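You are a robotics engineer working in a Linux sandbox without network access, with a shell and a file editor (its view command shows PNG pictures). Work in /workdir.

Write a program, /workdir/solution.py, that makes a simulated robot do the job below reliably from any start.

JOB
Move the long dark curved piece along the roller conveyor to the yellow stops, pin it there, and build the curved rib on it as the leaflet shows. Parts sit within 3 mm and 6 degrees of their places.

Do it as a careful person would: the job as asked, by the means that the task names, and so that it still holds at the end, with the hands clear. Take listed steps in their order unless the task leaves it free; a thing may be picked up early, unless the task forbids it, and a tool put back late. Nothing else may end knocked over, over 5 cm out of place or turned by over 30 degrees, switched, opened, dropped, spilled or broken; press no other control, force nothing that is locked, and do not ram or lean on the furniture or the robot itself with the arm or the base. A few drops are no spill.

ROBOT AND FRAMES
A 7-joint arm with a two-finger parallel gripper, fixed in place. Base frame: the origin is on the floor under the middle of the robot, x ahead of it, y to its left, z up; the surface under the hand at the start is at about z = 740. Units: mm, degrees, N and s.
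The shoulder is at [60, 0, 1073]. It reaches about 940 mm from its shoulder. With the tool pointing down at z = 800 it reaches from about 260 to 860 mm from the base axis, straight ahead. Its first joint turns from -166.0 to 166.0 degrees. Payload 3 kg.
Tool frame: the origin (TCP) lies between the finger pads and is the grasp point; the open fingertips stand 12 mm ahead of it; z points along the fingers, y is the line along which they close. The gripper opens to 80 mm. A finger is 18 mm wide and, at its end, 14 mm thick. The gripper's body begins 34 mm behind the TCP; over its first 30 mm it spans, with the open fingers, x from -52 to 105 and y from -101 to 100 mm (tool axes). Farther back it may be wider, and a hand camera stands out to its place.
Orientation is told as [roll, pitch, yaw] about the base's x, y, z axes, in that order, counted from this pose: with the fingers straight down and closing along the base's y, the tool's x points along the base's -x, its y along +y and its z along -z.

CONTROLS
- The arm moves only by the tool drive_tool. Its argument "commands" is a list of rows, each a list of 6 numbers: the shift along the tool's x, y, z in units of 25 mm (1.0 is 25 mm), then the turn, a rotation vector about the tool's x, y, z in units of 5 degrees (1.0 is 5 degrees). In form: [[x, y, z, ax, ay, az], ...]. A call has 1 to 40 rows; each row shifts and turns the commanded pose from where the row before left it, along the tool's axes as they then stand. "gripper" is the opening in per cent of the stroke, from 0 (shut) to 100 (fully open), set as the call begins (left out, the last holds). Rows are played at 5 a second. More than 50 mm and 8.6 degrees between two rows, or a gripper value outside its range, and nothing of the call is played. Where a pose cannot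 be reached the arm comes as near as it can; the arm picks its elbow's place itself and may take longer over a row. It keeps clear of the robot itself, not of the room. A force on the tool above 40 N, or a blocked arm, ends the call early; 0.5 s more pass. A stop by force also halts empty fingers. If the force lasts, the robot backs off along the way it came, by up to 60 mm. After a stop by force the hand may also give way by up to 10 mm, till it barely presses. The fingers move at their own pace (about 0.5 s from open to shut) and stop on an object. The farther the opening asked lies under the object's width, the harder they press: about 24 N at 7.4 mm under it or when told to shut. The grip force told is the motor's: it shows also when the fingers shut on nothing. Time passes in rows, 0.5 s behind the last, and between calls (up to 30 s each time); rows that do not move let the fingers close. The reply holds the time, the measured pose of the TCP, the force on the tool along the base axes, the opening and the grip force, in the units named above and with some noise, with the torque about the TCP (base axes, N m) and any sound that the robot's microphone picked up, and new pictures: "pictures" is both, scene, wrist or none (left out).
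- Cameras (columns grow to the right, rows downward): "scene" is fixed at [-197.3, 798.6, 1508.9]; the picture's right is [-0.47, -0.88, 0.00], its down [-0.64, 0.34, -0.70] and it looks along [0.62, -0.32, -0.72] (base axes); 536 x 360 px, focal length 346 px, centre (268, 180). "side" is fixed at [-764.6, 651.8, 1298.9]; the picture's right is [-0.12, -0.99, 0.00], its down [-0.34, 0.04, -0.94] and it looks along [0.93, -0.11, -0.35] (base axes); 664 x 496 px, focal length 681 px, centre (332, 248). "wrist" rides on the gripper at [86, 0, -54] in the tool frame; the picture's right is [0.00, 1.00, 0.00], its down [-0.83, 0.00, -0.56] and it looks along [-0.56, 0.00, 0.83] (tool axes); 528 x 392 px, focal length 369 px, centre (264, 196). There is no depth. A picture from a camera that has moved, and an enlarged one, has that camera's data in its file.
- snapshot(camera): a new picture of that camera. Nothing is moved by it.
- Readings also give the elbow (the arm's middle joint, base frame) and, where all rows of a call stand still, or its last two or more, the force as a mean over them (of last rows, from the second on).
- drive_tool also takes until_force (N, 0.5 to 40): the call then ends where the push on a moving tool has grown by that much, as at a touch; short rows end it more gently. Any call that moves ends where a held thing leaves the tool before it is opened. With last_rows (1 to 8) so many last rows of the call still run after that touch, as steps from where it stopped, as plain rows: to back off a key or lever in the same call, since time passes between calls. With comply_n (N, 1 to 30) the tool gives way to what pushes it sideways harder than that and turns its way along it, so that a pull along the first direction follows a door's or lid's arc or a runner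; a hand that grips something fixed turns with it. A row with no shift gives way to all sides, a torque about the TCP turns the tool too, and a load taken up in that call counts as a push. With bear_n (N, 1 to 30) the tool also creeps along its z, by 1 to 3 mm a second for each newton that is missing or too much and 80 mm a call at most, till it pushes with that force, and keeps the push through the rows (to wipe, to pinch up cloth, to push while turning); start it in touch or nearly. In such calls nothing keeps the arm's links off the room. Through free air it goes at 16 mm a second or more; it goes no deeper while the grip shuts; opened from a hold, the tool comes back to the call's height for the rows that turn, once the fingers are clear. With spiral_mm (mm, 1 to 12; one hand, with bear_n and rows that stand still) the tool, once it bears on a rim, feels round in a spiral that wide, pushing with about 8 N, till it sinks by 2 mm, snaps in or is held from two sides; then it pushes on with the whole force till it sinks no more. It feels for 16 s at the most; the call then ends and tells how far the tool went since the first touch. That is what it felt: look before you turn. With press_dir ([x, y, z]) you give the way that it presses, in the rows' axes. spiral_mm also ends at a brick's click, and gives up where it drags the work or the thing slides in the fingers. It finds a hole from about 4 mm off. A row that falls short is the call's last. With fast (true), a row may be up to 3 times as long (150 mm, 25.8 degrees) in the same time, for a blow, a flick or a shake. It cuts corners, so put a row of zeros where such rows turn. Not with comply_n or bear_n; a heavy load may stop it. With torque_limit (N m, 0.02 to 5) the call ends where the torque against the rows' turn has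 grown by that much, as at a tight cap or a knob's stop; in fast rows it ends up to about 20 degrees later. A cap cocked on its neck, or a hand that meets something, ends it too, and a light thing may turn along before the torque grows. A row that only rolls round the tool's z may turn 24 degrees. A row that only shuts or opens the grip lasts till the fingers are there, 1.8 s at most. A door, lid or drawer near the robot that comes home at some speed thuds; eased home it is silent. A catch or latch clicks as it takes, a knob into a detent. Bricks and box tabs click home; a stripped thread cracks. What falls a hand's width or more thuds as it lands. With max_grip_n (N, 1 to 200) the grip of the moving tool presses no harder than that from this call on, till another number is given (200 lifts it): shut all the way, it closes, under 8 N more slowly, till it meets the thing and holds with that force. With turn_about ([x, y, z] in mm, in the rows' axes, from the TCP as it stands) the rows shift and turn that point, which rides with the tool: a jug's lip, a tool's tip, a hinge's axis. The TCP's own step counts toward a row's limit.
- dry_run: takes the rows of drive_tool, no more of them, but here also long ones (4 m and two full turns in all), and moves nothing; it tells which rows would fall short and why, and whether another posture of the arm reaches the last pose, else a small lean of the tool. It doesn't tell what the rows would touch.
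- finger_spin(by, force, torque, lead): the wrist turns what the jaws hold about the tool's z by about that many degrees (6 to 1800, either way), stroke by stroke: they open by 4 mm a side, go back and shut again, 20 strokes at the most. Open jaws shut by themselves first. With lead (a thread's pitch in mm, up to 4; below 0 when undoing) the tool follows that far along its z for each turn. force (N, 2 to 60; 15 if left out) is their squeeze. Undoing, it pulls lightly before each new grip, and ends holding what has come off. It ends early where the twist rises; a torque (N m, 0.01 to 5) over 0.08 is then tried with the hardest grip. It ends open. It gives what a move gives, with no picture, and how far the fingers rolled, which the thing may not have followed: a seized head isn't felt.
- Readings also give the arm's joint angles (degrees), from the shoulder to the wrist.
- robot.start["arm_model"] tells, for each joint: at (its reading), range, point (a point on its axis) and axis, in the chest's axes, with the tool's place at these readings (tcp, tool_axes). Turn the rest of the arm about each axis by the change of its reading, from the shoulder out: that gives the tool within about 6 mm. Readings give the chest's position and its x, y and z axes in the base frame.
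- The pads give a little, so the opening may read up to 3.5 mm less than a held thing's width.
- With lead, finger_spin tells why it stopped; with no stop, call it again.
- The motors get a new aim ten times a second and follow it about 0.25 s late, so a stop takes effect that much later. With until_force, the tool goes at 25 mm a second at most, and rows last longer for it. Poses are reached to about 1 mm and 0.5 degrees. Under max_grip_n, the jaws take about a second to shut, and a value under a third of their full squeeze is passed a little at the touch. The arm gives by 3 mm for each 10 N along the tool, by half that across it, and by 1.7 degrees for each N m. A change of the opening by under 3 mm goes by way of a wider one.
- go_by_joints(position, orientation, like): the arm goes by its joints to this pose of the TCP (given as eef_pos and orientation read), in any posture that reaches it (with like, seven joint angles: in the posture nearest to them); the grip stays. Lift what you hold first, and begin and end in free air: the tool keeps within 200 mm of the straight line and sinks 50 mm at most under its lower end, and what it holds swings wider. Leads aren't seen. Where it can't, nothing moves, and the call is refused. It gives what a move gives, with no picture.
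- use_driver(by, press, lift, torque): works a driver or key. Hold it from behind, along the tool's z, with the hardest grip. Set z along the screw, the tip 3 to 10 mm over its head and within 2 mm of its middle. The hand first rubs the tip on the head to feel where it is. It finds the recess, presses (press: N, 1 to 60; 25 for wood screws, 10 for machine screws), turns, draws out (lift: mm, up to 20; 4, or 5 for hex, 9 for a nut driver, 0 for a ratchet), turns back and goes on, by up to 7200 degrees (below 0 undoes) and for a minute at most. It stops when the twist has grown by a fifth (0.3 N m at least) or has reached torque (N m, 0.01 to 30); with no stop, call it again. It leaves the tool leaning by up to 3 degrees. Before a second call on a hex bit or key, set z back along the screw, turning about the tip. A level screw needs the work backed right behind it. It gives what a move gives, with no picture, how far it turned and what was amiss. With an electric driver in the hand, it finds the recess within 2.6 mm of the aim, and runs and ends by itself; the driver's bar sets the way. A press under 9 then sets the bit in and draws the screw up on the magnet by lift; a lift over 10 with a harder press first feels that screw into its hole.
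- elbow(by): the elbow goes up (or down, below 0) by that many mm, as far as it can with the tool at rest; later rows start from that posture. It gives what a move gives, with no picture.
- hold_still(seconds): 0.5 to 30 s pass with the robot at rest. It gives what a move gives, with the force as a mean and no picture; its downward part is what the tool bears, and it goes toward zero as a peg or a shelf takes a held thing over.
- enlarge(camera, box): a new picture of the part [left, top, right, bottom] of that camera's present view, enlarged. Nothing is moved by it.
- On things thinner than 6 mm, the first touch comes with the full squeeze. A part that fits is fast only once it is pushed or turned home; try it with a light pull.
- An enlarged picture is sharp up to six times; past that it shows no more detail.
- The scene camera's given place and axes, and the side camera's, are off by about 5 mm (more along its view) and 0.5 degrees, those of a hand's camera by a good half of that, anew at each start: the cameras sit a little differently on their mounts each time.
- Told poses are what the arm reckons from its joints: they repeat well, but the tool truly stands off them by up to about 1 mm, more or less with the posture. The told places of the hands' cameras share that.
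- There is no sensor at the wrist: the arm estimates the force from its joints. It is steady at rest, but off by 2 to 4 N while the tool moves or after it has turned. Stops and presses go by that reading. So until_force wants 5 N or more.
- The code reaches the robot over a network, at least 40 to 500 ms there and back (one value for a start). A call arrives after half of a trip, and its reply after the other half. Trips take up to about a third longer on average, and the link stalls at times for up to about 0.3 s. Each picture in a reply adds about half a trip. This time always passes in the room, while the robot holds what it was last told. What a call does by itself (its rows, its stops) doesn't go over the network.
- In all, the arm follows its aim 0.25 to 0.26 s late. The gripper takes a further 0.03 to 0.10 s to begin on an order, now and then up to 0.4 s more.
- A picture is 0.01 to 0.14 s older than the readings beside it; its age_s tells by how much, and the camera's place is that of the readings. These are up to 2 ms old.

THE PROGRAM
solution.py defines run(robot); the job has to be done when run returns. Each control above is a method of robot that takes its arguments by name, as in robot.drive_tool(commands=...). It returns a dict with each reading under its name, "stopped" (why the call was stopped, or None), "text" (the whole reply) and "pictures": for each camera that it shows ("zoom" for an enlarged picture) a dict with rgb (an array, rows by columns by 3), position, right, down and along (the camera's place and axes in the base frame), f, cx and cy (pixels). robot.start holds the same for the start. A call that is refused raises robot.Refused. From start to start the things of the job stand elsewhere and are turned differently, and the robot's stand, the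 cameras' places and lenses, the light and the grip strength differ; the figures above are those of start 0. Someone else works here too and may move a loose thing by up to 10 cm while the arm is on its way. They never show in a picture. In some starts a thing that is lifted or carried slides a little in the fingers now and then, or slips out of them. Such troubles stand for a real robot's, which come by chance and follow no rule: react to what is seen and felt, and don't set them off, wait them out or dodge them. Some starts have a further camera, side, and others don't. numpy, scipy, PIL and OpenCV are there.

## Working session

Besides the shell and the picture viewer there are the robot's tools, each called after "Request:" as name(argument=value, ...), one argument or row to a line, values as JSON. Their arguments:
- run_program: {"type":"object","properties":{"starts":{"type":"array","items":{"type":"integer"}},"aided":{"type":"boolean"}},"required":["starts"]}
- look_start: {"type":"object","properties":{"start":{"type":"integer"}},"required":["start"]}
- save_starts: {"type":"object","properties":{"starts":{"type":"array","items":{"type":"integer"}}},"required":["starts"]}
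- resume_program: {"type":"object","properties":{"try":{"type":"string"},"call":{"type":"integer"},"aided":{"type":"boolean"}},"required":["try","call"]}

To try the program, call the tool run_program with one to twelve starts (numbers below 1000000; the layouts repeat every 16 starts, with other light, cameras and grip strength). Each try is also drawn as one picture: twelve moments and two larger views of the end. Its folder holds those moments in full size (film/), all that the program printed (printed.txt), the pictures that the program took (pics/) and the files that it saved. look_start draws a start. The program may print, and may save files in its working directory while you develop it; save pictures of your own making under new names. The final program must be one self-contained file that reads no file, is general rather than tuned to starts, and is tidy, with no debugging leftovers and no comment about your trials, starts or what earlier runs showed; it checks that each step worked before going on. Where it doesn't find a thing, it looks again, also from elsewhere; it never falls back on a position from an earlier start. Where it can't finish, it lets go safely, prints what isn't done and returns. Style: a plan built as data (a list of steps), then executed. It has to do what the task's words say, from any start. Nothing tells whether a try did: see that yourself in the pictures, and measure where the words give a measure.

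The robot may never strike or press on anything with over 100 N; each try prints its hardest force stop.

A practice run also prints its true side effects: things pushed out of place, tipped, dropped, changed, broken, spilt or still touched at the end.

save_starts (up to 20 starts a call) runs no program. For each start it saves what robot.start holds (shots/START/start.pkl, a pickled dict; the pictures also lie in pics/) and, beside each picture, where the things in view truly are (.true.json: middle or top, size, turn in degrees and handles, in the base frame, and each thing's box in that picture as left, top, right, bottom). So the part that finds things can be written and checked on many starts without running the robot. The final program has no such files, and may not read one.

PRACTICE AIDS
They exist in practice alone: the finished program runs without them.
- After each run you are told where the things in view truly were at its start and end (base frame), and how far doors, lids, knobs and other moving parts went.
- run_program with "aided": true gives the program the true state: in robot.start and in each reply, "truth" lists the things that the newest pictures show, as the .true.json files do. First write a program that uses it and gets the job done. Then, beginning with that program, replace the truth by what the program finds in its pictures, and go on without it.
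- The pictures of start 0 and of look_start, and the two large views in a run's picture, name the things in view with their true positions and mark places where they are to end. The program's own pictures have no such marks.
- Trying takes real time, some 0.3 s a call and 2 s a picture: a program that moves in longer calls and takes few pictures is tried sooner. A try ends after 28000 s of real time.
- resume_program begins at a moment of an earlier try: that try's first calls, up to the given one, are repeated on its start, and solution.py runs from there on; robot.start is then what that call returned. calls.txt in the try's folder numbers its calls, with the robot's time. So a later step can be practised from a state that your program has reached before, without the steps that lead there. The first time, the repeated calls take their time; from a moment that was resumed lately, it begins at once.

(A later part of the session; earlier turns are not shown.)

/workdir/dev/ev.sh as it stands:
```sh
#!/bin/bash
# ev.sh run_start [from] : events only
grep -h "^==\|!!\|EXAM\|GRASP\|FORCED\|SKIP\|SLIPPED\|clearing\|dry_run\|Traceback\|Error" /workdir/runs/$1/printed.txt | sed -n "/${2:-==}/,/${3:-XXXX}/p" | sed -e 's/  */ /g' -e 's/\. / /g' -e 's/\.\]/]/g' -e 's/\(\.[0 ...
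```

Request:
run_program(
  starts=[9,10,8,1],
  aided=true,
)

```text
start 9: the program ran to its end; ended at 3532 s after 1855 calls; force stops 3, the hardest at 40 N; side effects: none; picture: runs/051_start9/film.png
truly, at the start (base frame, mm): long dark curved piece middle [433.0, 695.0, 792.0], turned -45.0 degrees; short curved strip middle [311.0, 634.0, 756.0], turned -39.0 degrees; web plate middle [439.0, 466.0, 771.0], turned 45.0 degrees; web plate middle [472.0, 433.0, 771.0], turned 45.0 degrees; web plate middle [504.0, 401.0, 771.0], turned 45.0 degrees; web plate middle [537.0, 368.0, 771.0], turned 45.0 degrees; fixing lug middle [597.0, 308.0, 764.0], turned 45.0 degrees; lifting eye middle [629.0, 276.0, 773.0], turned 45.0 degrees; fixing lug middle [662.0, 243.0, 764.0], turned 45.0 degrees; locating pin middle [586.0, 447.0, 768.0], turned -127.0 degrees; locating pin middle [701.0, 92.0, 764.0], turned -97.0 degrees
truly, at the end (base frame, mm): long dark curved piece middle [746.0, 399.0, 792.0], turned -45.0 degrees; short curved strip middle [311.0, 634.0, 756.0], turned -39.0 degrees; web plate middle [818.0, 336.0, 816.0], turned 33.0 degrees; web plate middle [451.0, 359.0, 743.0], turned 45.0 degrees; web plate middle [345.0, 466.0, 743.0], turned 45.0 degrees; web plate middle [558.0, 254.0, 743.0], turned 45.0 degrees; fixing lug middle [597.0, 308.0, 764.0], turned 45.0 degrees; lifting eye middle [629.0, 276.0, 773.0], turned 45.0 degrees; fixing lug middle [662.0, 243.0, 764.0], turned 45.0 degrees; locating pin middle [631.0, 500.0, 800.0], turned -84.0 degrees; locating pin middle [846.0, 284.0, 800.0], turned -102.0 degrees; conveyor roller middle [506.0, 640.0, 776.0], turned to 753.6 degrees (shut 0.0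, open 360.0); conveyor roller middle [534.0, 612.0, 776.0], turned to 751.1 degrees (shut 0.0, open 360.0); conveyor roller middle [477.0, 668.0, 776.0], turned to 748.7 degrees (shut 0.0, open 360.0); conveyor roller middle [562.0, 583.0, 776.0], turned to 765.9 degrees (shut 0.0, open 360.0); conveyor roller middle [449.0, 696.0, 776.0], turned to 749.4 degrees (shut 0.0, open 360.0)
truly, parts that move: conveyor roller turns from 0 (shut) to 360 (open) degrees: 0 at the start, 0 to 1482.3 on the way, 1482.3 at the end; conveyor roller turns from 0 (shut) to 360 (open) degrees: 0 at the start, 0 to 765.9 on the way, 765.9 at the end; conveyor roller turns from 0 (shut) to 360 (open) degrees: 0 at the start, 0 to 751.1 on the way, 751.1 at the end; conveyor roller turns from 0 (shut) to 360 (open) degrees: 0 at the start, 0 to 1482.3 on the way, 1482.3 at the end; conveyor roller turns from 0 (shut) to 360 (open) degrees: -0 at the start, -0 to 753.6 on the way, 753.6 at the end; conveyor roller turns from 0 (shut) to 360 (open) degrees: -0 at the start, -0.1 to 748.7 on the way, 748.7 at the end; conveyor roller turns from 0 (shut) to 360 (open) degrees: -0 at the start, -0 to 290.3 on the way, 290.3 at the end; conveyor roller turns from 0 (shut) to 360 (open) degrees: -0 at the start, -0 to 123.5 on the way, 123.5 at the end
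                                                                                                                                                                                                                                                                                                                                                                                                                                                                                                                                                                                                                                                                                                                                                                                                                                                                                                                                                                                                                                                                                                                                                                                                                                                                                                                                                                                                                                                                                                                                                                                                                                                                                                                                                                                                                                                                                      .
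SLIPS ['pin 2', 'web 1', 'web 1', 'web 1'] TROUBLES ['pin 2: the fingers did not close on the locating pin', 'web 2: the web plate cannot be gripped as it lies', 'web 2: the web plate is not where it should be', 'web 2: the web plate cannot be gripped as it lies', 'web 2: the web plate cannot be gripped as it lies', 'web 2: the web plate cannot be gripped as it lies', 'web 2: the fingers did not close on the web plate', 'web 2: the fingers did not close on the web plate', 'web 2: the web plate cannot be gripped as it lies'] LEFT ['web 2', 'web 3', 'web 4', 'check the pins and webs', 'short strip', 'lug 1', 'lug 2', 'lifting eye', 'check the rib'] cpu 521 calls 1533 views 489

start 10: the program ran to its end; ended at 2153 s after 1305 calls; force stops 0; side effects: none; picture: runs/051_start10/film.png
truly, at the start (base frame, mm): long dark curved piece middle [363.0, 766.0, 792.0], turned -45.0 degrees; short curved strip middle [206.0, 706.0, 756.0], turned -54.0 degrees; web plate middle [369.0, 537.0, 771.0], turned 45.0 degrees; web plate middle [401.0, 504.0, 771.0], turned 45.0 degrees; web plate middle [434.0, 472.0, 771.0], turned 45.0 degrees; web plate middle [466.0, 439.0, 771.0], turned 45.0 degrees; fixing lug middle [526.0, 379.0, 764.0], turned 45.0 degrees; lifting eye middle [559.0, 346.0, 773.0], turned 45.0 degrees; fixing lug middle [591.0, 314.0, 764.0], turned 45.0 degrees; locating pin middle [515.0, 297.0, 764.0], turned -111.0 degrees; locating pin middle [696.0, 155.0, 764.0], turned -85.0 degrees
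truly, at the end (base frame, mm): long dark curved piece middle [675.0, 469.0, 792.0], turned -45.0 degrees; short curved strip middle [682.0, 476.0, 840.0], turned -45.0 degrees; web plate middle [612.0, 541.0, 816.0], turned 57.0 degrees; web plate middle [747.0, 407.0, 816.0], turned 33.0 degrees; web plate middle [709.0, 458.0, 816.0], turned 41.0 degrees; web plate middle [663.0, 503.0, 816.0], turned -131.0 degrees; fixing lug middle [638.0, 522.0, 857.0], turned 143.0 degrees; lifting eye middle [686.0, 481.0, 866.0], turned 136.0 degrees; fixing lug middle [729.0, 433.0, 857.0], turned -53.0 degrees; locating pin middle [776.0, 354.0, 800.0], turned -121.0 degrees; locating pin middle [560.0, 570.0, 800.0], turned 148.0 degrees; conveyor roller middle [520.0, 626.0, 776.0], turned to 1521.2 degrees (shut 0.0, open 360.0); conveyor roller middle [492.0, 654.0, 776.0], turned to 656.3 degrees (shut 0.0, open 360.0); curved rib leaflet middle [780.0, 754.0, 873.0], turned -45.0 degrees; conveyor roller middle [463.0, 682.0, 776.0], turned to 628.1 degrees (shut 0.0, open 360.0)
truly, parts that move: conveyor roller turns from 0 (shut) to 360 (open) degrees: 0 at the start, 0 to 1521.2 on the way, 1521.2 at the end; conveyor roller turns from 0 (shut) to 360 (open) degrees: 0 at the start, -0.9 to 656.3 on the way, 656.3 at the end; conveyor roller turns from 0 (shut) to 360 (open) degrees: 0 at the start, -0.9 to 628.1 on the way, 628.1 at the end; conveyor roller turns from 0 (shut) to 360 (open) degrees: 0 at the start, 0 to 1521.2 on the way, 1521.2 at the end; conveyor roller turns from 0 (shut) to 360 (open) degrees: -0 at the start, -0.7 to 643.3 on the way, 643.3 at the end; conveyor roller turns from 0 (shut) to 360 (open) degrees: -0 at the start, -0.6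 to 640.7 on the way, 640.7 at the end; conveyor roller turns from 0 (shut) to 360 (open) degrees: -0 at the start, -0 to 276.8 on the way, 276.8 at the end; conveyor roller turns from 0 (shut) to 360 (open) degrees: -0 at the start, -0 to 446.1 on the way, 446.1 at the end
6]
.                                                                                                                                                                                                                                                                                                                                                                                                                                                                                                                                                                                                                                                                                                                                                                                                                                                                                                                                                                                                                                                                                                                                                                                                                                                                                                                                                                                                                                                                                                                                                                                                                                                                                                                                                                                                                                                                                                                                                                                                                                                                                                                                                                                                         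                                                                                                                                                                                   .
SLIPS ['pin 2', 'web 1', 'web 3', 'web 3', 'lug 1', 'lug 1', 'lug 1', 'lug 1', 'lifting eye'] TROUBLES ['lug 1: the fingers did not close on the fixing lug'] LEFT [] cpu 266 calls 756 views 255

start 8: the program ran to its end; ended at 816 s after 401 calls; force stops 0; side effects: none; picture: runs/051_start8/film.png
truly, at the start (base frame, mm): long dark curved piece middle [327.0, 801.0, 792.0], turned -45.0 degrees; short curved strip middle [179.0, 664.0, 753.0], turned -55.0 degrees; web plate middle [333.0, 572.0, 771.0], turned 45.0 degrees; web plate middle [366.0, 539.0, 771.0], turned 45.0 degrees; web plate middle [398.0, 507.0, 771.0], turned 45.0 degrees; web plate middle [431.0, 474.0, 771.0], turned 45.0 degrees; fixing lug middle [491.0, 414.0, 764.0], turned 45.0 degrees; lifting eye middle [523.0, 382.0, 773.0], turned 45.0 degrees; fixing lug middle [556.0, 349.0, 764.0], turned 45.0 degrees; locating pin middle [498.0, 294.0, 764.0], turned 90.0 degrees; locating pin middle [617.0, 186.0, 764.0], turned 93.0 degrees
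truly, at the end (base frame, mm): long dark curved piece middle [639.0, 505.0, 792.0], turned -45.0 degrees; short curved strip middle [646.0, 512.0, 840.0], turned -45.0 degrees; web plate middle [711.0, 442.0, 816.0], turned 33.0 degrees; web plate middle [673.0, 493.0, 816.0], turned 41.0 degrees; web plate middle [628.0, 538.0, 816.0], turned 49.0 degrees; web plate middle [576.0, 577.0, 816.0], turned 57.0 degrees; fixing lug middle [603.0, 559.0, 857.0], turned 143.0 degrees; lifting eye middle [652.0, 517.0, 866.0], turned 135.0 degrees; fixing lug middle [694.0, 468.0, 857.0], turned 127.0 degrees; locating pin middle [524.0, 606.0, 800.0], turned -162.0 degrees; locating pin middle [740.0, 389.0, 800.0], turned 119.0 degrees; conveyor roller middle [485.0, 661.0, 776.0], turned to 1112.0 degrees (shut 0.0, open 360.0); conveyor roller middle [456.0, 689.0, 776.0], turned to 1178.9 degrees (shut 0.0, open 360.0); curved rib leaflet middle [716.0, 790.0, 873.0], turned -46.0 degrees; conveyor roller middle [428.0, 718.0, 776.0], turned to 1223.5 degrees (shut 0.0, open 360.0)
truly, parts that move: conveyor roller turns from 0 (shut) to 360 (open) degrees: 0 at the start, 0 to 1112 on the way, 1112 at the end; conveyor roller turns from 0 (shut) to 360 (open) degrees: 0 at the start, -1.9 to 1178.9 on the way, 1178.9 at the end; conveyor roller turns from 0 (shut) to 360 (open) degrees: 0 at the start, -0.4 to 1223.5 on the way, 1223.5 at the end; conveyor roller turns from 0 (shut) to 360 (open) degrees: 0 at the start, 0 to 1112 on the way, 1112 at the end; conveyor roller turns from 0 (shut) to 360 (open) degrees: -0 at the start, -0.7 to 1083 on the way, 1083 at the end; conveyor roller turns from 0 (shut) to 360 (open) degrees: -0 at the start, -1.1 to 932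 on the way, 932 at the end; conveyor roller turns from 0 (shut) to 360 (open) degrees: -0 at the start, -0 to 279.8 on the way, 279.8 at the end; conveyor roller turns from 0 (shut) to 360 (open) degrees: -0 at the start, -0 to 444.4 on the way, 444.4 at the end
, 102] sup 0.86 at [ 0.18 26.87 55.97  0.19 -0.18  0.01] moved [ 0.04  0.23  0.01  0.   -0.26  0.14]
.                                                                                                                                                                                                                                                                                                                                                                                                                                                                                                                                                                                                                                                                                                                                                                                                                                                                                                                                                                                                                                                                                                                                                                                                                                                                                                                                                                                                                                                                                                                                                                                                                                                                                                                                                                                                                                                                                                                                                                                                                                                                                                                  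                                                                                                                                                                                                                                                                          .
SLIPS ['pin 2', 'web 4', 'lug 1', 'lifting eye'] TROUBLES [] LEFT [] cpu 77 calls 337 views 103

start 1: the program ran to its end; ended at 1401 s after 659 calls; force stops 0; side effects: none; picture: runs/051_start1/film.png
truly, at the start (base frame, mm): long dark curved piece middle [398.0, 589.0, 792.0], turned -45.0 degrees; short curved strip middle [224.0, 459.0, 744.0], turned -50.0 degrees; web plate middle [404.0, 360.0, 771.0], turned 45.0 degrees; web plate middle [436.0, 327.0, 771.0], turned 45.0 degrees; web plate middle [469.0, 295.0, 771.0], turned 45.0 degrees; web plate middle [501.0, 262.0, 771.0], turned 45.0 degrees; fixing lug middle [561.0, 202.0, 764.0], turned 45.0 degrees; lifting eye middle [594.0, 170.0, 773.0], turned 45.0 degrees; fixing lug middle [627.0, 137.0, 764.0], turned 45.0 degrees; locating pin middle [617.0, 268.0, 768.0], turned -90.0 degrees; locating pin middle [675.0, 82.0, 767.0], turned 14.0 degrees
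truly, at the end (base frame, mm): long dark curved piece middle [711.0, 293.0, 792.0], turned -45.0 degrees; short curved strip middle [224.0, 459.0, 744.0], turned -50.0 degrees; web plate middle [445.0, 335.0, 778.0], turned 34.0 degrees; web plate middle [441.0, 323.0, 771.0], turned 45.0 degrees; web plate middle [699.0, 326.0, 816.0], turned -131.0 degrees; web plate middle [744.0, 281.0, 816.0], turned 41.0 degrees; fixing lug middle [561.0, 202.0, 764.0], turned 45.0 degrees; lifting eye middle [594.0, 170.0, 773.0], turned 45.0 degrees; fixing lug middle [627.0, 137.0, 764.0], turned 45.0 degrees; locating pin middle [811.0, 177.0, 800.0], turned -99.0 degrees; locating pin middle [595.0, 394.0, 800.0], turned -63.0 degrees; conveyor roller middle [555.0, 449.0, 776.0], turned to 1451.6 degrees (shut 0.0, open 360.0); conveyor roller middle [527.0, 477.0, 776.0], turned to 1125.9 degrees (shut 0.0, open 360.0); conveyor roller middle [499.0, 505.0, 776.0], turned to 1058.1 degrees (shut 0.0, open 360.0); curved rib leaflet middle [797.0, 599.0, 873.0], turned -46.0 degrees; conveyor roller middle [470.0, 534.0, 776.0], turned to 999.3 degrees (shut 0.0, open 360.0)
truly, parts that move: conveyor roller turns from 0 (shut) to 360 (open) degrees: 0 at the start, 0 to 1451.6 on the way, 1451.6 at the end; conveyor roller turns from 0 (shut) to 360 (open) degrees: 0 at the start, -0.7 to 1125.9 on the way, 1125.9 at the end; conveyor roller turns from 0 (shut) to 360 (open) degrees: 0 at the start, -0.1 to 1058.1 on the way, 1058.1 at the end; conveyor roller turns from 0 (shut) to 360 (open) degrees: 0 at the start, 0 to 1451.6 on the way, 1451.6 at the end; conveyor roller turns from 0 (shut) to 360 (open) degrees: -0 at the start, -0.5 to 999.3 on the way, 999.3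 at the end; conveyor roller turns from 0 (shut) to 360 (open) degrees: -0 at the start, -0.4 to 866.1 on the way, 866.1 at the end; conveyor roller turns from 0 (shut) to 360 (open) degrees: -0 at the start, -0 to 111.7 on the way, 111.7 at the end; conveyor roller turns from 0 (shut) to 360 (open) degrees: -0 at the start, -0 to 275.5 on the way, 275.5 at the end
                                                                                                                                                                                                                                                                                                                                                                                                                                                                                                                                                                                                                                                                                                                                                                                                                                                                                                                                                                                                                                                                                                                                                                                                                                                                                                                                                                                                                                                                                                                                                                                                                                                                                                                                                                                                                                                                                                                                                                                                                                                                                                                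                                                                                                                                                                                     .
SLIPS ['pin 1', 'web 1', 'web 2', 'web 2'] TROUBLES ['web 1: a web plate is nowhere to be seen', 'web 1: a web plate is nowhere to be seen'] LEFT ['web 1', 'web 4', 'check the pins and webs', 'short strip', 'lug 1', 'lug 2', 'lifting eye', 'check the rib'] cpu 250 calls 469 views 179
```

```bash
cd /workdir/dev; md5sum ../solution.py; wc -l final.py; ./ev.sh 051_start1 '== web 1' | grep -v "SLIPPED\|slipped" | head -50; echo; ./ev.sh 051_start9 '== web 1' | grep -v "SLIPPED\|slipped" | head -48
```

```text
781937694e88b03743c6f3025745f6ea  ../solution.py
1663 final.py
== web 1 (call 232, cpu 53)
 GRASP web plate at [-264.3 -159.5 -37.3 -0 -0 90 ] grip [ 0 0 24 0 -0 90] w 34.0 cost 0.0 play 14.0 feel False
== web 1 (call 245, cpu 53)
 EXAM#6 web plate guess [-220 -132 -56] -> [-211 -149 9 -129 -106 15] tilt 164 sup 0.7 views 3 true err 0.5 tilt 16
 EXAM#7 web plate guess [-212 -164 0] -> [-208 -171 -32 -26 22 -149] tilt 25 sup 0.3 views 3 true err 19.8 tilt 16
 EXAM#8 web plate guess [128 -0 0] -> [108 -2 30 19 102 -8] tilt 104 sup 0.3 views 3 true err 297.5 tilt 0
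 EXAM#9 web plate guess [ 8 16 0] -> [ 19 10 24 129 -7 -125] tilt 92 sup 0.3 views 3 true err 215.3 tilt 0
 EXAM#10 web plate guess [-128 -0 0] -> [-116 -2 17 -8 62 10] tilt 62 sup 0.3 views 3 true err 169.7 tilt 0
 EXAM#11 web plate guess [ 181 -149 -42] -> [ 181 -148 -42 73 73 67] tilt 95 sup 0.5 views 5 true err 328.1 tilt 0
 EXAM#12 web plate guess [-329 21 6] -> [-322 43 12 86 50 -42] tilt 96 sup 0.3 views 3 true err 200.5 tilt 16
 EXAM#13 web plate guess [ -22 -161 6] -> [ 10 -157 5 123 -117 4] tilt 169 sup 0.3 views 3 true err 134.4 tilt 0
 EXAM#14 web plate guess [-442 -60 6] -> [-458 -56 19 -58 84 85] tilt 90 sup 0.4 views 3 true err 267.5 tilt 16
 EXAM#15 web plate guess [ 125 -150 -43] -> [ 123 -150 -42 70 70 68] tilt 91 sup 0.3 views 3 true err 270.3 tilt 0
 EXAM#16 web plate guess [ 185 -152 -43] -> [ 187 -155 -46 74 68 73] tilt 92 sup 0.5 views 3 true err 334.3 tilt 0
!! trouble: a web plate is nowhere to be seen
== web 1 (call 380, cpu 141)
 EXAM#17 web plate guess [-212 -164 0] -> [-210 -182 -1 1 162 7] tilt 161 sup 0.4 views 3 true err 22.9 tilt 16
 EXAM#18 web plate guess [128 -0 0] -> [127 -1 -1 -2 2 1] tilt 3 sup 0.3 views 3 true err 301.2 tilt 0
 EXAM#19 web plate guess [-124 4 0] -> [ -93 3 15 103 8 -132] tilt 76 sup 0.3 views 3 true err 163.7 tilt 0
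 EXAM#20 web plate guess [-56 16 0] -> [-64 11 37 5 146 54] tilt 133 sup 0.3 views 3 true err 199.8 tilt 0
 EXAM#21 web plate guess [ 181 -149 -42] -> [ 181 -148 -43 72 72 68] tilt 94 sup 0.5 views 3 true err 328.0 tilt 0
 EXAM#22 web plate guess [-418 -217 -40] -> [-406 -197 -38 53 -58 160] tilt 52 sup 0.3 views 3 true err 188.9 tilt 16
 EXAM#23 web plate guess [-443 -60 6] -> [-431 -55 18 -63 73 77] tilt 87 sup 0.5 views 3 true err 243.7 tilt 16
 EXAM#24 web plate guess [ 10 -166 6] -> [ -0 -182 -39 22 57 12] tilt 61 sup 0.4 views 3 true err 145.3 tilt 0
 EXAM#25 web plate guess [-486 25 6] -> [-478 0 11 -33 81 96] tilt 75 sup 0.4 views 3 true err 307.8 tilt 16
 EXAM#26 web plate guess [ -1 -160 5] -> [ 10 -160 8 -118 -128 4] tilt 174 sup 0.4 views 3 true err 133.6 tilt 0
!! trouble: a web plate is nowhere to be seen
SKIP web 1
== web 2 (call 491, cpu 220)
 GRASP web plate at [-172.3 -159.5 -37.3 -0 -0 90 ] grip [ 0 0 24 0 -0 90] w 34.0 cost 0.0 play 14.0 feel False
 FORCED DROP web plate [-142.0 -133.6 61.1 ]
== web 2 (call 504, cpu 220)
 EXAM#27 web plate guess [-218 -160 -37] -> [-218 -159 -35 3 0 84] tilt 3 sup 0.4 views 3 true err 6.6 tilt 16
 EXAM#28 web plate guess [-132 -100 -56] -> [-129 -79 -41 94 -7 -8] tilt 94 sup 0.9 views 3 true err 0.9 tilt 86
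 GRASP web plate at [-126.3 -159.5 -37.3 -0 -0 90 ] grip [ 0 0 24 0 -0 90] w 34.0 cost 0.0 play 14.0 feel False
 FORCED DROP web plate [ -81.0 -107.2 47.3 ]
== web 2 (call 547, cpu 231)
 EXAM#29 web plate guess [ -80 -104 -56] -> [ -81 -107 -1 131 124 0] tilt 180 sup 0.8 views 3 true err 1.0 tilt 0
 GRASP web plate at [ -80.7 -107.5 -0.7 130.6 123.6 0.0] grip [ 0 -0 16 180 -0 -0] w 6.0 cost 3.0 play 14.0 feel False
== web 3 (call 585, cpu 238)
      2  dry_run: short
 GRASP web plate at [-129 -79.1 -42 89.7 -7.4 -7.4 ] grip [ -0 9.5 11.2 -69.2 69.2 69.2] w 34.0 cost 9.9 play 14.0 feel True
 EXAM#30 web plate guess [ 20 -216 -56] -> [ 37 -232 -45 -89 -19 20] tilt 90 sup 0.8 views 3 true err 0.7 tilt 90
 GRASP web plate at [ 37.4 -231.8 -45 25.4 -113.2 -113.2] grip [ -0 12.7 10.9 -104.0 -104.0 -37.8] w 34.0 cost 4.0 play 14.0 feel True
== web 4 (call 659, cpu 250)
Traceback (most recent call last):
ValueError: min() iterable argument is empty

== web 1 (call 268, cpu 56)
 GRASP web plate at [-126.3 -159.5 -37.3 0 0 90 ] grip [ 0 0 24 0 -18 0] w 6.0 cost 4.8 play 14.0 feel False
 FORCED DROP web plate [ -89.8 -129.5 38.0]
== web 1 (call 291, cpu 59)
 EXAM#7 web plate guess [ -80 -188 -56] -> [ -87 -154 -31 77 -64 77] tilt 90 sup 0.9 views 3 true err 1.0 tilt 90
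 GRASP web plate at [-172.3 -159.5 -37.3 0 0 90 ] grip [ 0 0 24 0 -18 0] w 6.0 cost 4.8 play 14.0 feel False
 FORCED DROP web plate [-141.5 -135.5 34.3]
== web 1 (call 334, cpu 67)
 EXAM#8 web plate guess [-164 -108 -56] -> [-151 -125 -45 41 -101 -102] tilt 90 sup 0.8 views 3 true err 0.6 tilt 90
 GRASP web plate at [-218.3 -159.5 -37.3 0 0 90 ] grip [ 0 0 24 0 -18 0] w 6.0 cost 4.8 play 14.0 feel False
 FORCED DROP web plate [-88.5 -85.8 56.7]
== web 1 (call 374, cpu 75)
 EXAM#9 web plate guess [ -76 -180 -56] -> [ -93 -136 -38 11 118 -118] tilt 90 sup 0.9 views 5 true err 0.5 tilt 90
 EXAM#10 web plate guess [ -60 -192 -56] -> [ -71 -152 -38 16 112 -112] tilt 89 sup 0.8 views 5 true err 0.6 tilt 89
 GRASP web plate at [-264.3 -159.5 -37.3 0 0 90 ] grip [ 0 0 24 0 -18 0] w 6.0 cost 4.8 play 14.0 feel False
== web 2 (call 434, cpu 102)
 GRASP web plate at [-150.6 -125.1 -45 41.0 -101.4 -101.4] grip [ -5.1 9.5 26.6 -41.7 -100.8 -100.8] w 50.3 cost 10.0 play 14.0 feel True
 EXAM#11 web plate guess [-328 -232 -56] -> [-341 -217 -45 85 36 36] tilt 90 sup 0.8 views 3 true err 1.0 tilt 90
 GRASP web plate at [ -93.0 -136.2 -37.9 10.7 118.4 -118.2] grip [ 1.8 -10.2 20.0 89.1 -10.9 -10.8] w 53.0 cost 10.3 play 7.0 feel True
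 EXAM#12 web plate guess [-180 -224 -56] -> [-201 -229 -45 67 72 72] tilt 90 sup 0.8 views 3 true err 0.4 tilt 90
 GRASP web plate at [ -71.2 -152.3 -38.3 15.9 112.3 -112.3] grip [ -0.1 -11.5 19.1 85.9 -5.0 -28.9] w 55.9 cost 12.1 play 14.0 feel True
 EXAM#13 web plate guess [ -71 -152 -38] -> [ -72 -151 -39 16 113 -112] tilt 90 sup 0.9 views 1 true err 0.4 tilt 90
 GRASP web plate at [-340.9 -216.5 -45 84.7 35.6 35.6] grip [ 0 9.5 19.7 -69.2 69.2 69.2] w 34.0 cost 8.2 play 14.0 feel True
 EXAM#14 web plate guess [-330 -205 -45] -> [-331 -206 -45 90 -0 -0] tilt 90 sup 0.9 views 1 true err 0.6 tilt 90
 GRASP web plate at [-201.3 -229.0 -45 67.4 72.0 72.0] grip [ 0 9.5 19.7 -69.2 69.2 69.2] w 34.0 cost 8.2 play 14.0 feel True
 EXAM#15 web plate guess [-180 -205 -45] -> [-181 -205 -45 89 -1 0] tilt 89 sup 0.9 views 1 true err 1.0 tilt 90
 GRASP web plate at [ -71.5 -150.9 -38.7 16.1 113.1 -111.5] grip [ -9.1 -10.9 20.0 88.3 -17.6 -17.5] w 53.0 cost 11.9 play 14.0 feel True
!! trouble: the web plate cannot be gripped as it lies
== web 2 (call 600, cpu 153)
 EXAM#16 web plate guess [ -92 -224 -56] -> [ -94 -207 -45 90 1 1] tilt 90 sup 0.9 views 3 true err 0.7 tilt 90
 GRASP web plate at [-330.8 -205.6 -44.6 89.6 -0.1 -0.4] grip [ -0.0 8.9 19.8 -69.1 68.9 69.5] w 34.0 cost 7.8 play 14.0 feel True
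 EXAM#17 web plate guess [-330 -205 -45] -> [-330 -205 -45 90 -0 0] tilt 90 sup 0.8 views 1 true err 0.6 tilt 90
 GRASP web plate at [-180.5 -205.3 -45.0 89.4 -0.6 0.3] grip [ 0.1 9.3 19.8 -68.4 69.1 69.1 ] w 34.1 cost 8.2 play 14.0 feel True
 EXAM#18 web plate guess [-181 -205 -45] -> [-181 -205 -45 89 -0 -0] tilt 89 sup 0.9 views 1 true err 0.9 tilt 90
 GRASP web plate at [ -93.7 -206.5 -45 90 0.8 0.8] grip [ 0 9.5 19.7 -69.2 69.2 69.2] w 34.0 cost 8.2 play 14.0 feel True
 EXAM#19 web plate guess [-105 -205 -45] -> [-105 -206 -45 89 -1 0] tilt 89 sup 0.9 views 1 true err 1.1 tilt 90
 GRASP web plate at [-330.2 -205.0 -44.8 89.7 -0 0.1] grip [ 0.0 9.2 20.0 0.1 126.9 127.4] w 53.0 cost 9.8 play 14.0 feel True
 EXAM#20 web plate guess [-310 -225 -45] -> [-310 -225 -45 69 -70 -69] tilt 90 sup 0.9 views 1 true err 0.4 tilt 90
 GRASP web plate at [-180.5 -205.2 -44.8 89.3 -0.1 -0.0] grip [ 0.0 11.3 19.9 -81.7 81.9 60.1] w 34.0 cost 10.7 play 14.0 feel True
 EXAM#21 web plate guess [-181 -205 -45] -> [-181 -205 -45 90 -1 0] tilt 90 sup 0.9 views 1 true err 0.5 tilt 90
 GRASP web plate at [-105.1 -205.8 -44.8 89.5 -0.6 0.3] grip [ 0.1 9.1 19.8 -68.4 69.2 69.0] w 34.1 cost 8.0 play 14.0 feel True
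!! trouble: the web plate is not where it should be
== web 2 (call 771, cpu 199)
 EXAM#22 web plate guess [ -56 -240 -56] -> [ -57 -221 -45 0 -127 127] tilt 90 sup 0.8 views 3 true err 0.7 tilt 90
 GRASP web plate at [-309.8 -224.8 -44.9 69.0 -69.7 -69.1] grip [ 4.2 9.4 18.8 -16.0 -119.5 -119.2] w 55.9 cost 10.6 play 14.0 feel True
 EXAM#23 web plate guess [-311 -225 -45] -> [-311 -225 -45 69 -69 -69] tilt 90 sup 0.9 views 1 true err 0.5 tilt 90
 GRASP web plate at [-180.8 -205.2 -44.9 89.5 -0.5 0.3] grip [ 0.1 11.5 19.8 -55.1 55.7 76.5] w 34.1 cost 10.8 play 14.0 feel True
 EXAM#24 web plate guess [-181 -205 -45] -> [-181 -205 -45 90 -0 -0] tilt 90 sup 0.9 views 1 true err 0.6 tilt 90
```

View /workdir/runs/051_start1/film.png

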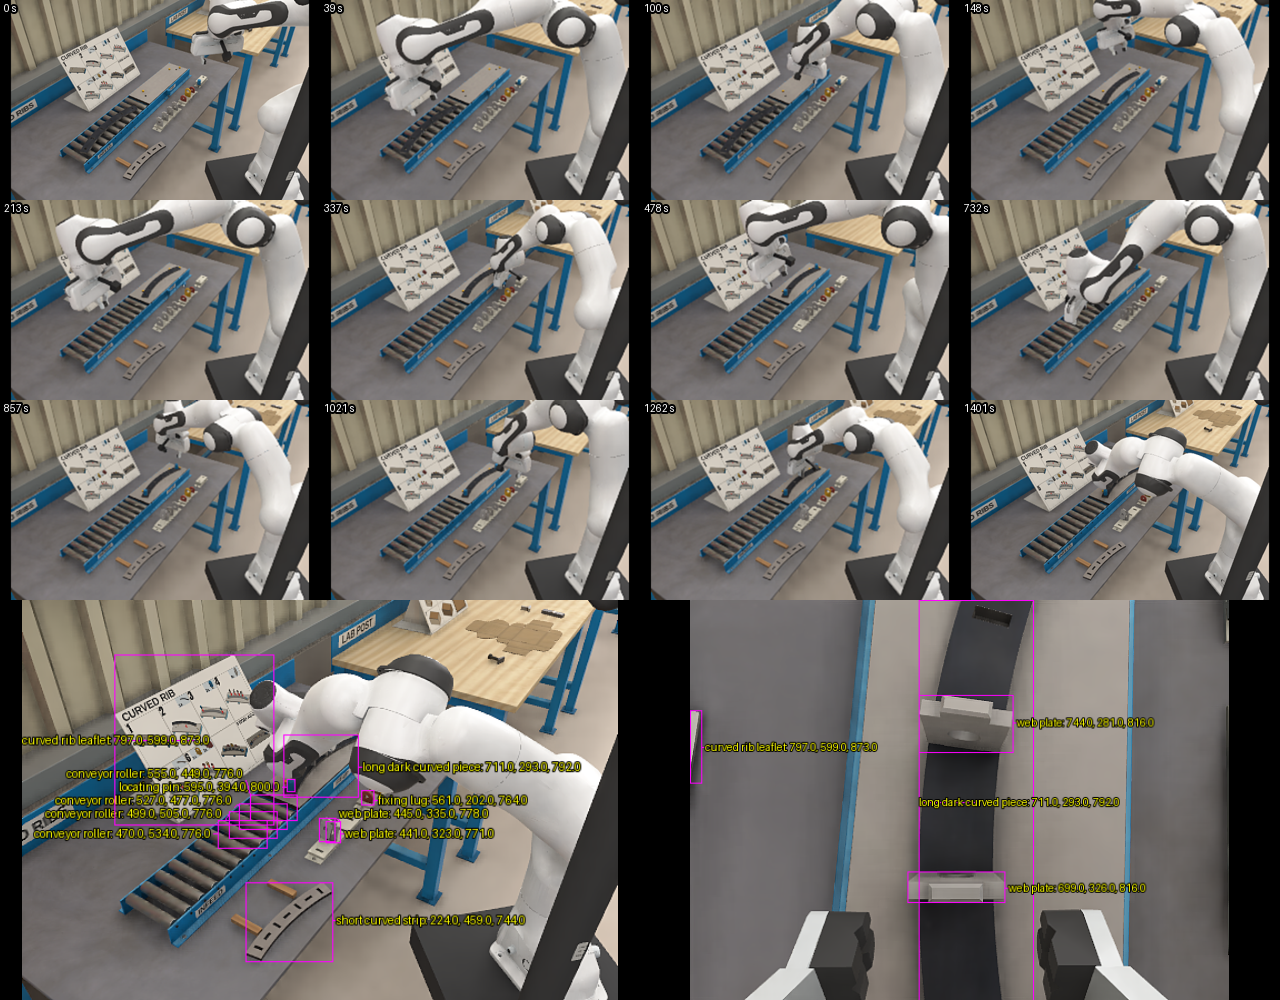

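```bash
cd /workdir/dev; ls; wc -l p*.py; cat build.sh
```

```text
a1.py
a10.py
a11.py
a12.py
a13.py
a14.py
a2.py
a20.py
a21.py
a22.py
a23.py
a24.py
a25.py
a26.py
a27.py
a28.py
a29.py
a3.py
a30.py
a4.py
a5.py
a6.py
a7.py
a8.py
a9.py
build.sh
c1.py
c2.py
c3.py
c4.py
c5.py
c6.py
cal0.npy
cases.py
devlib.py
e1.py
e2.py
e3.py
edit.py
ev.sh
final.py
judge.py
lib0.py
m1.py
m2.py
m3.py
m4.py
m5.py
m6.py
m7.py
m8.py
m9.py
mont.py
off.py
old
old2
old3
old4
old5
old6
ortho.py
p1_geometry.py
p2_drawing.py
p3_vision.py
p4_arm.py
p5_job.py
p64.pkl
r64.py
res.pkl
res.py
s64.py
show.py
stations.pkl
tail.py
tr.sh
x1.py
x_bias.py
x_collect.py
x_drop.py
x_dry.py
x_far.py
x_noside.py
x_res.py
x_res64.py
x_roll.py
x_shove.py
x_sp.py
x_stand.py
x_stop.py
x_strip.py
  200 p1_geometry.py
  272 p2_drawing.py
  384 p3_vision.py
  148 p4_arm.py
  659 p5_job.py
 1663 total
#!/bin/bash
cd /workdir/dev
cat p1_geometry.py p2_drawing.py p3_vision.py p4_arm.py p5_job.py > final.py
if [ "$1" = final ]; then cp final.py ../solution.py; else cat final.py tail.py $@ > ../solution.py; fi
python3 -c "import sys; sys.path.insert(0,'/workdir'); import solution" && wc -l final.py
```

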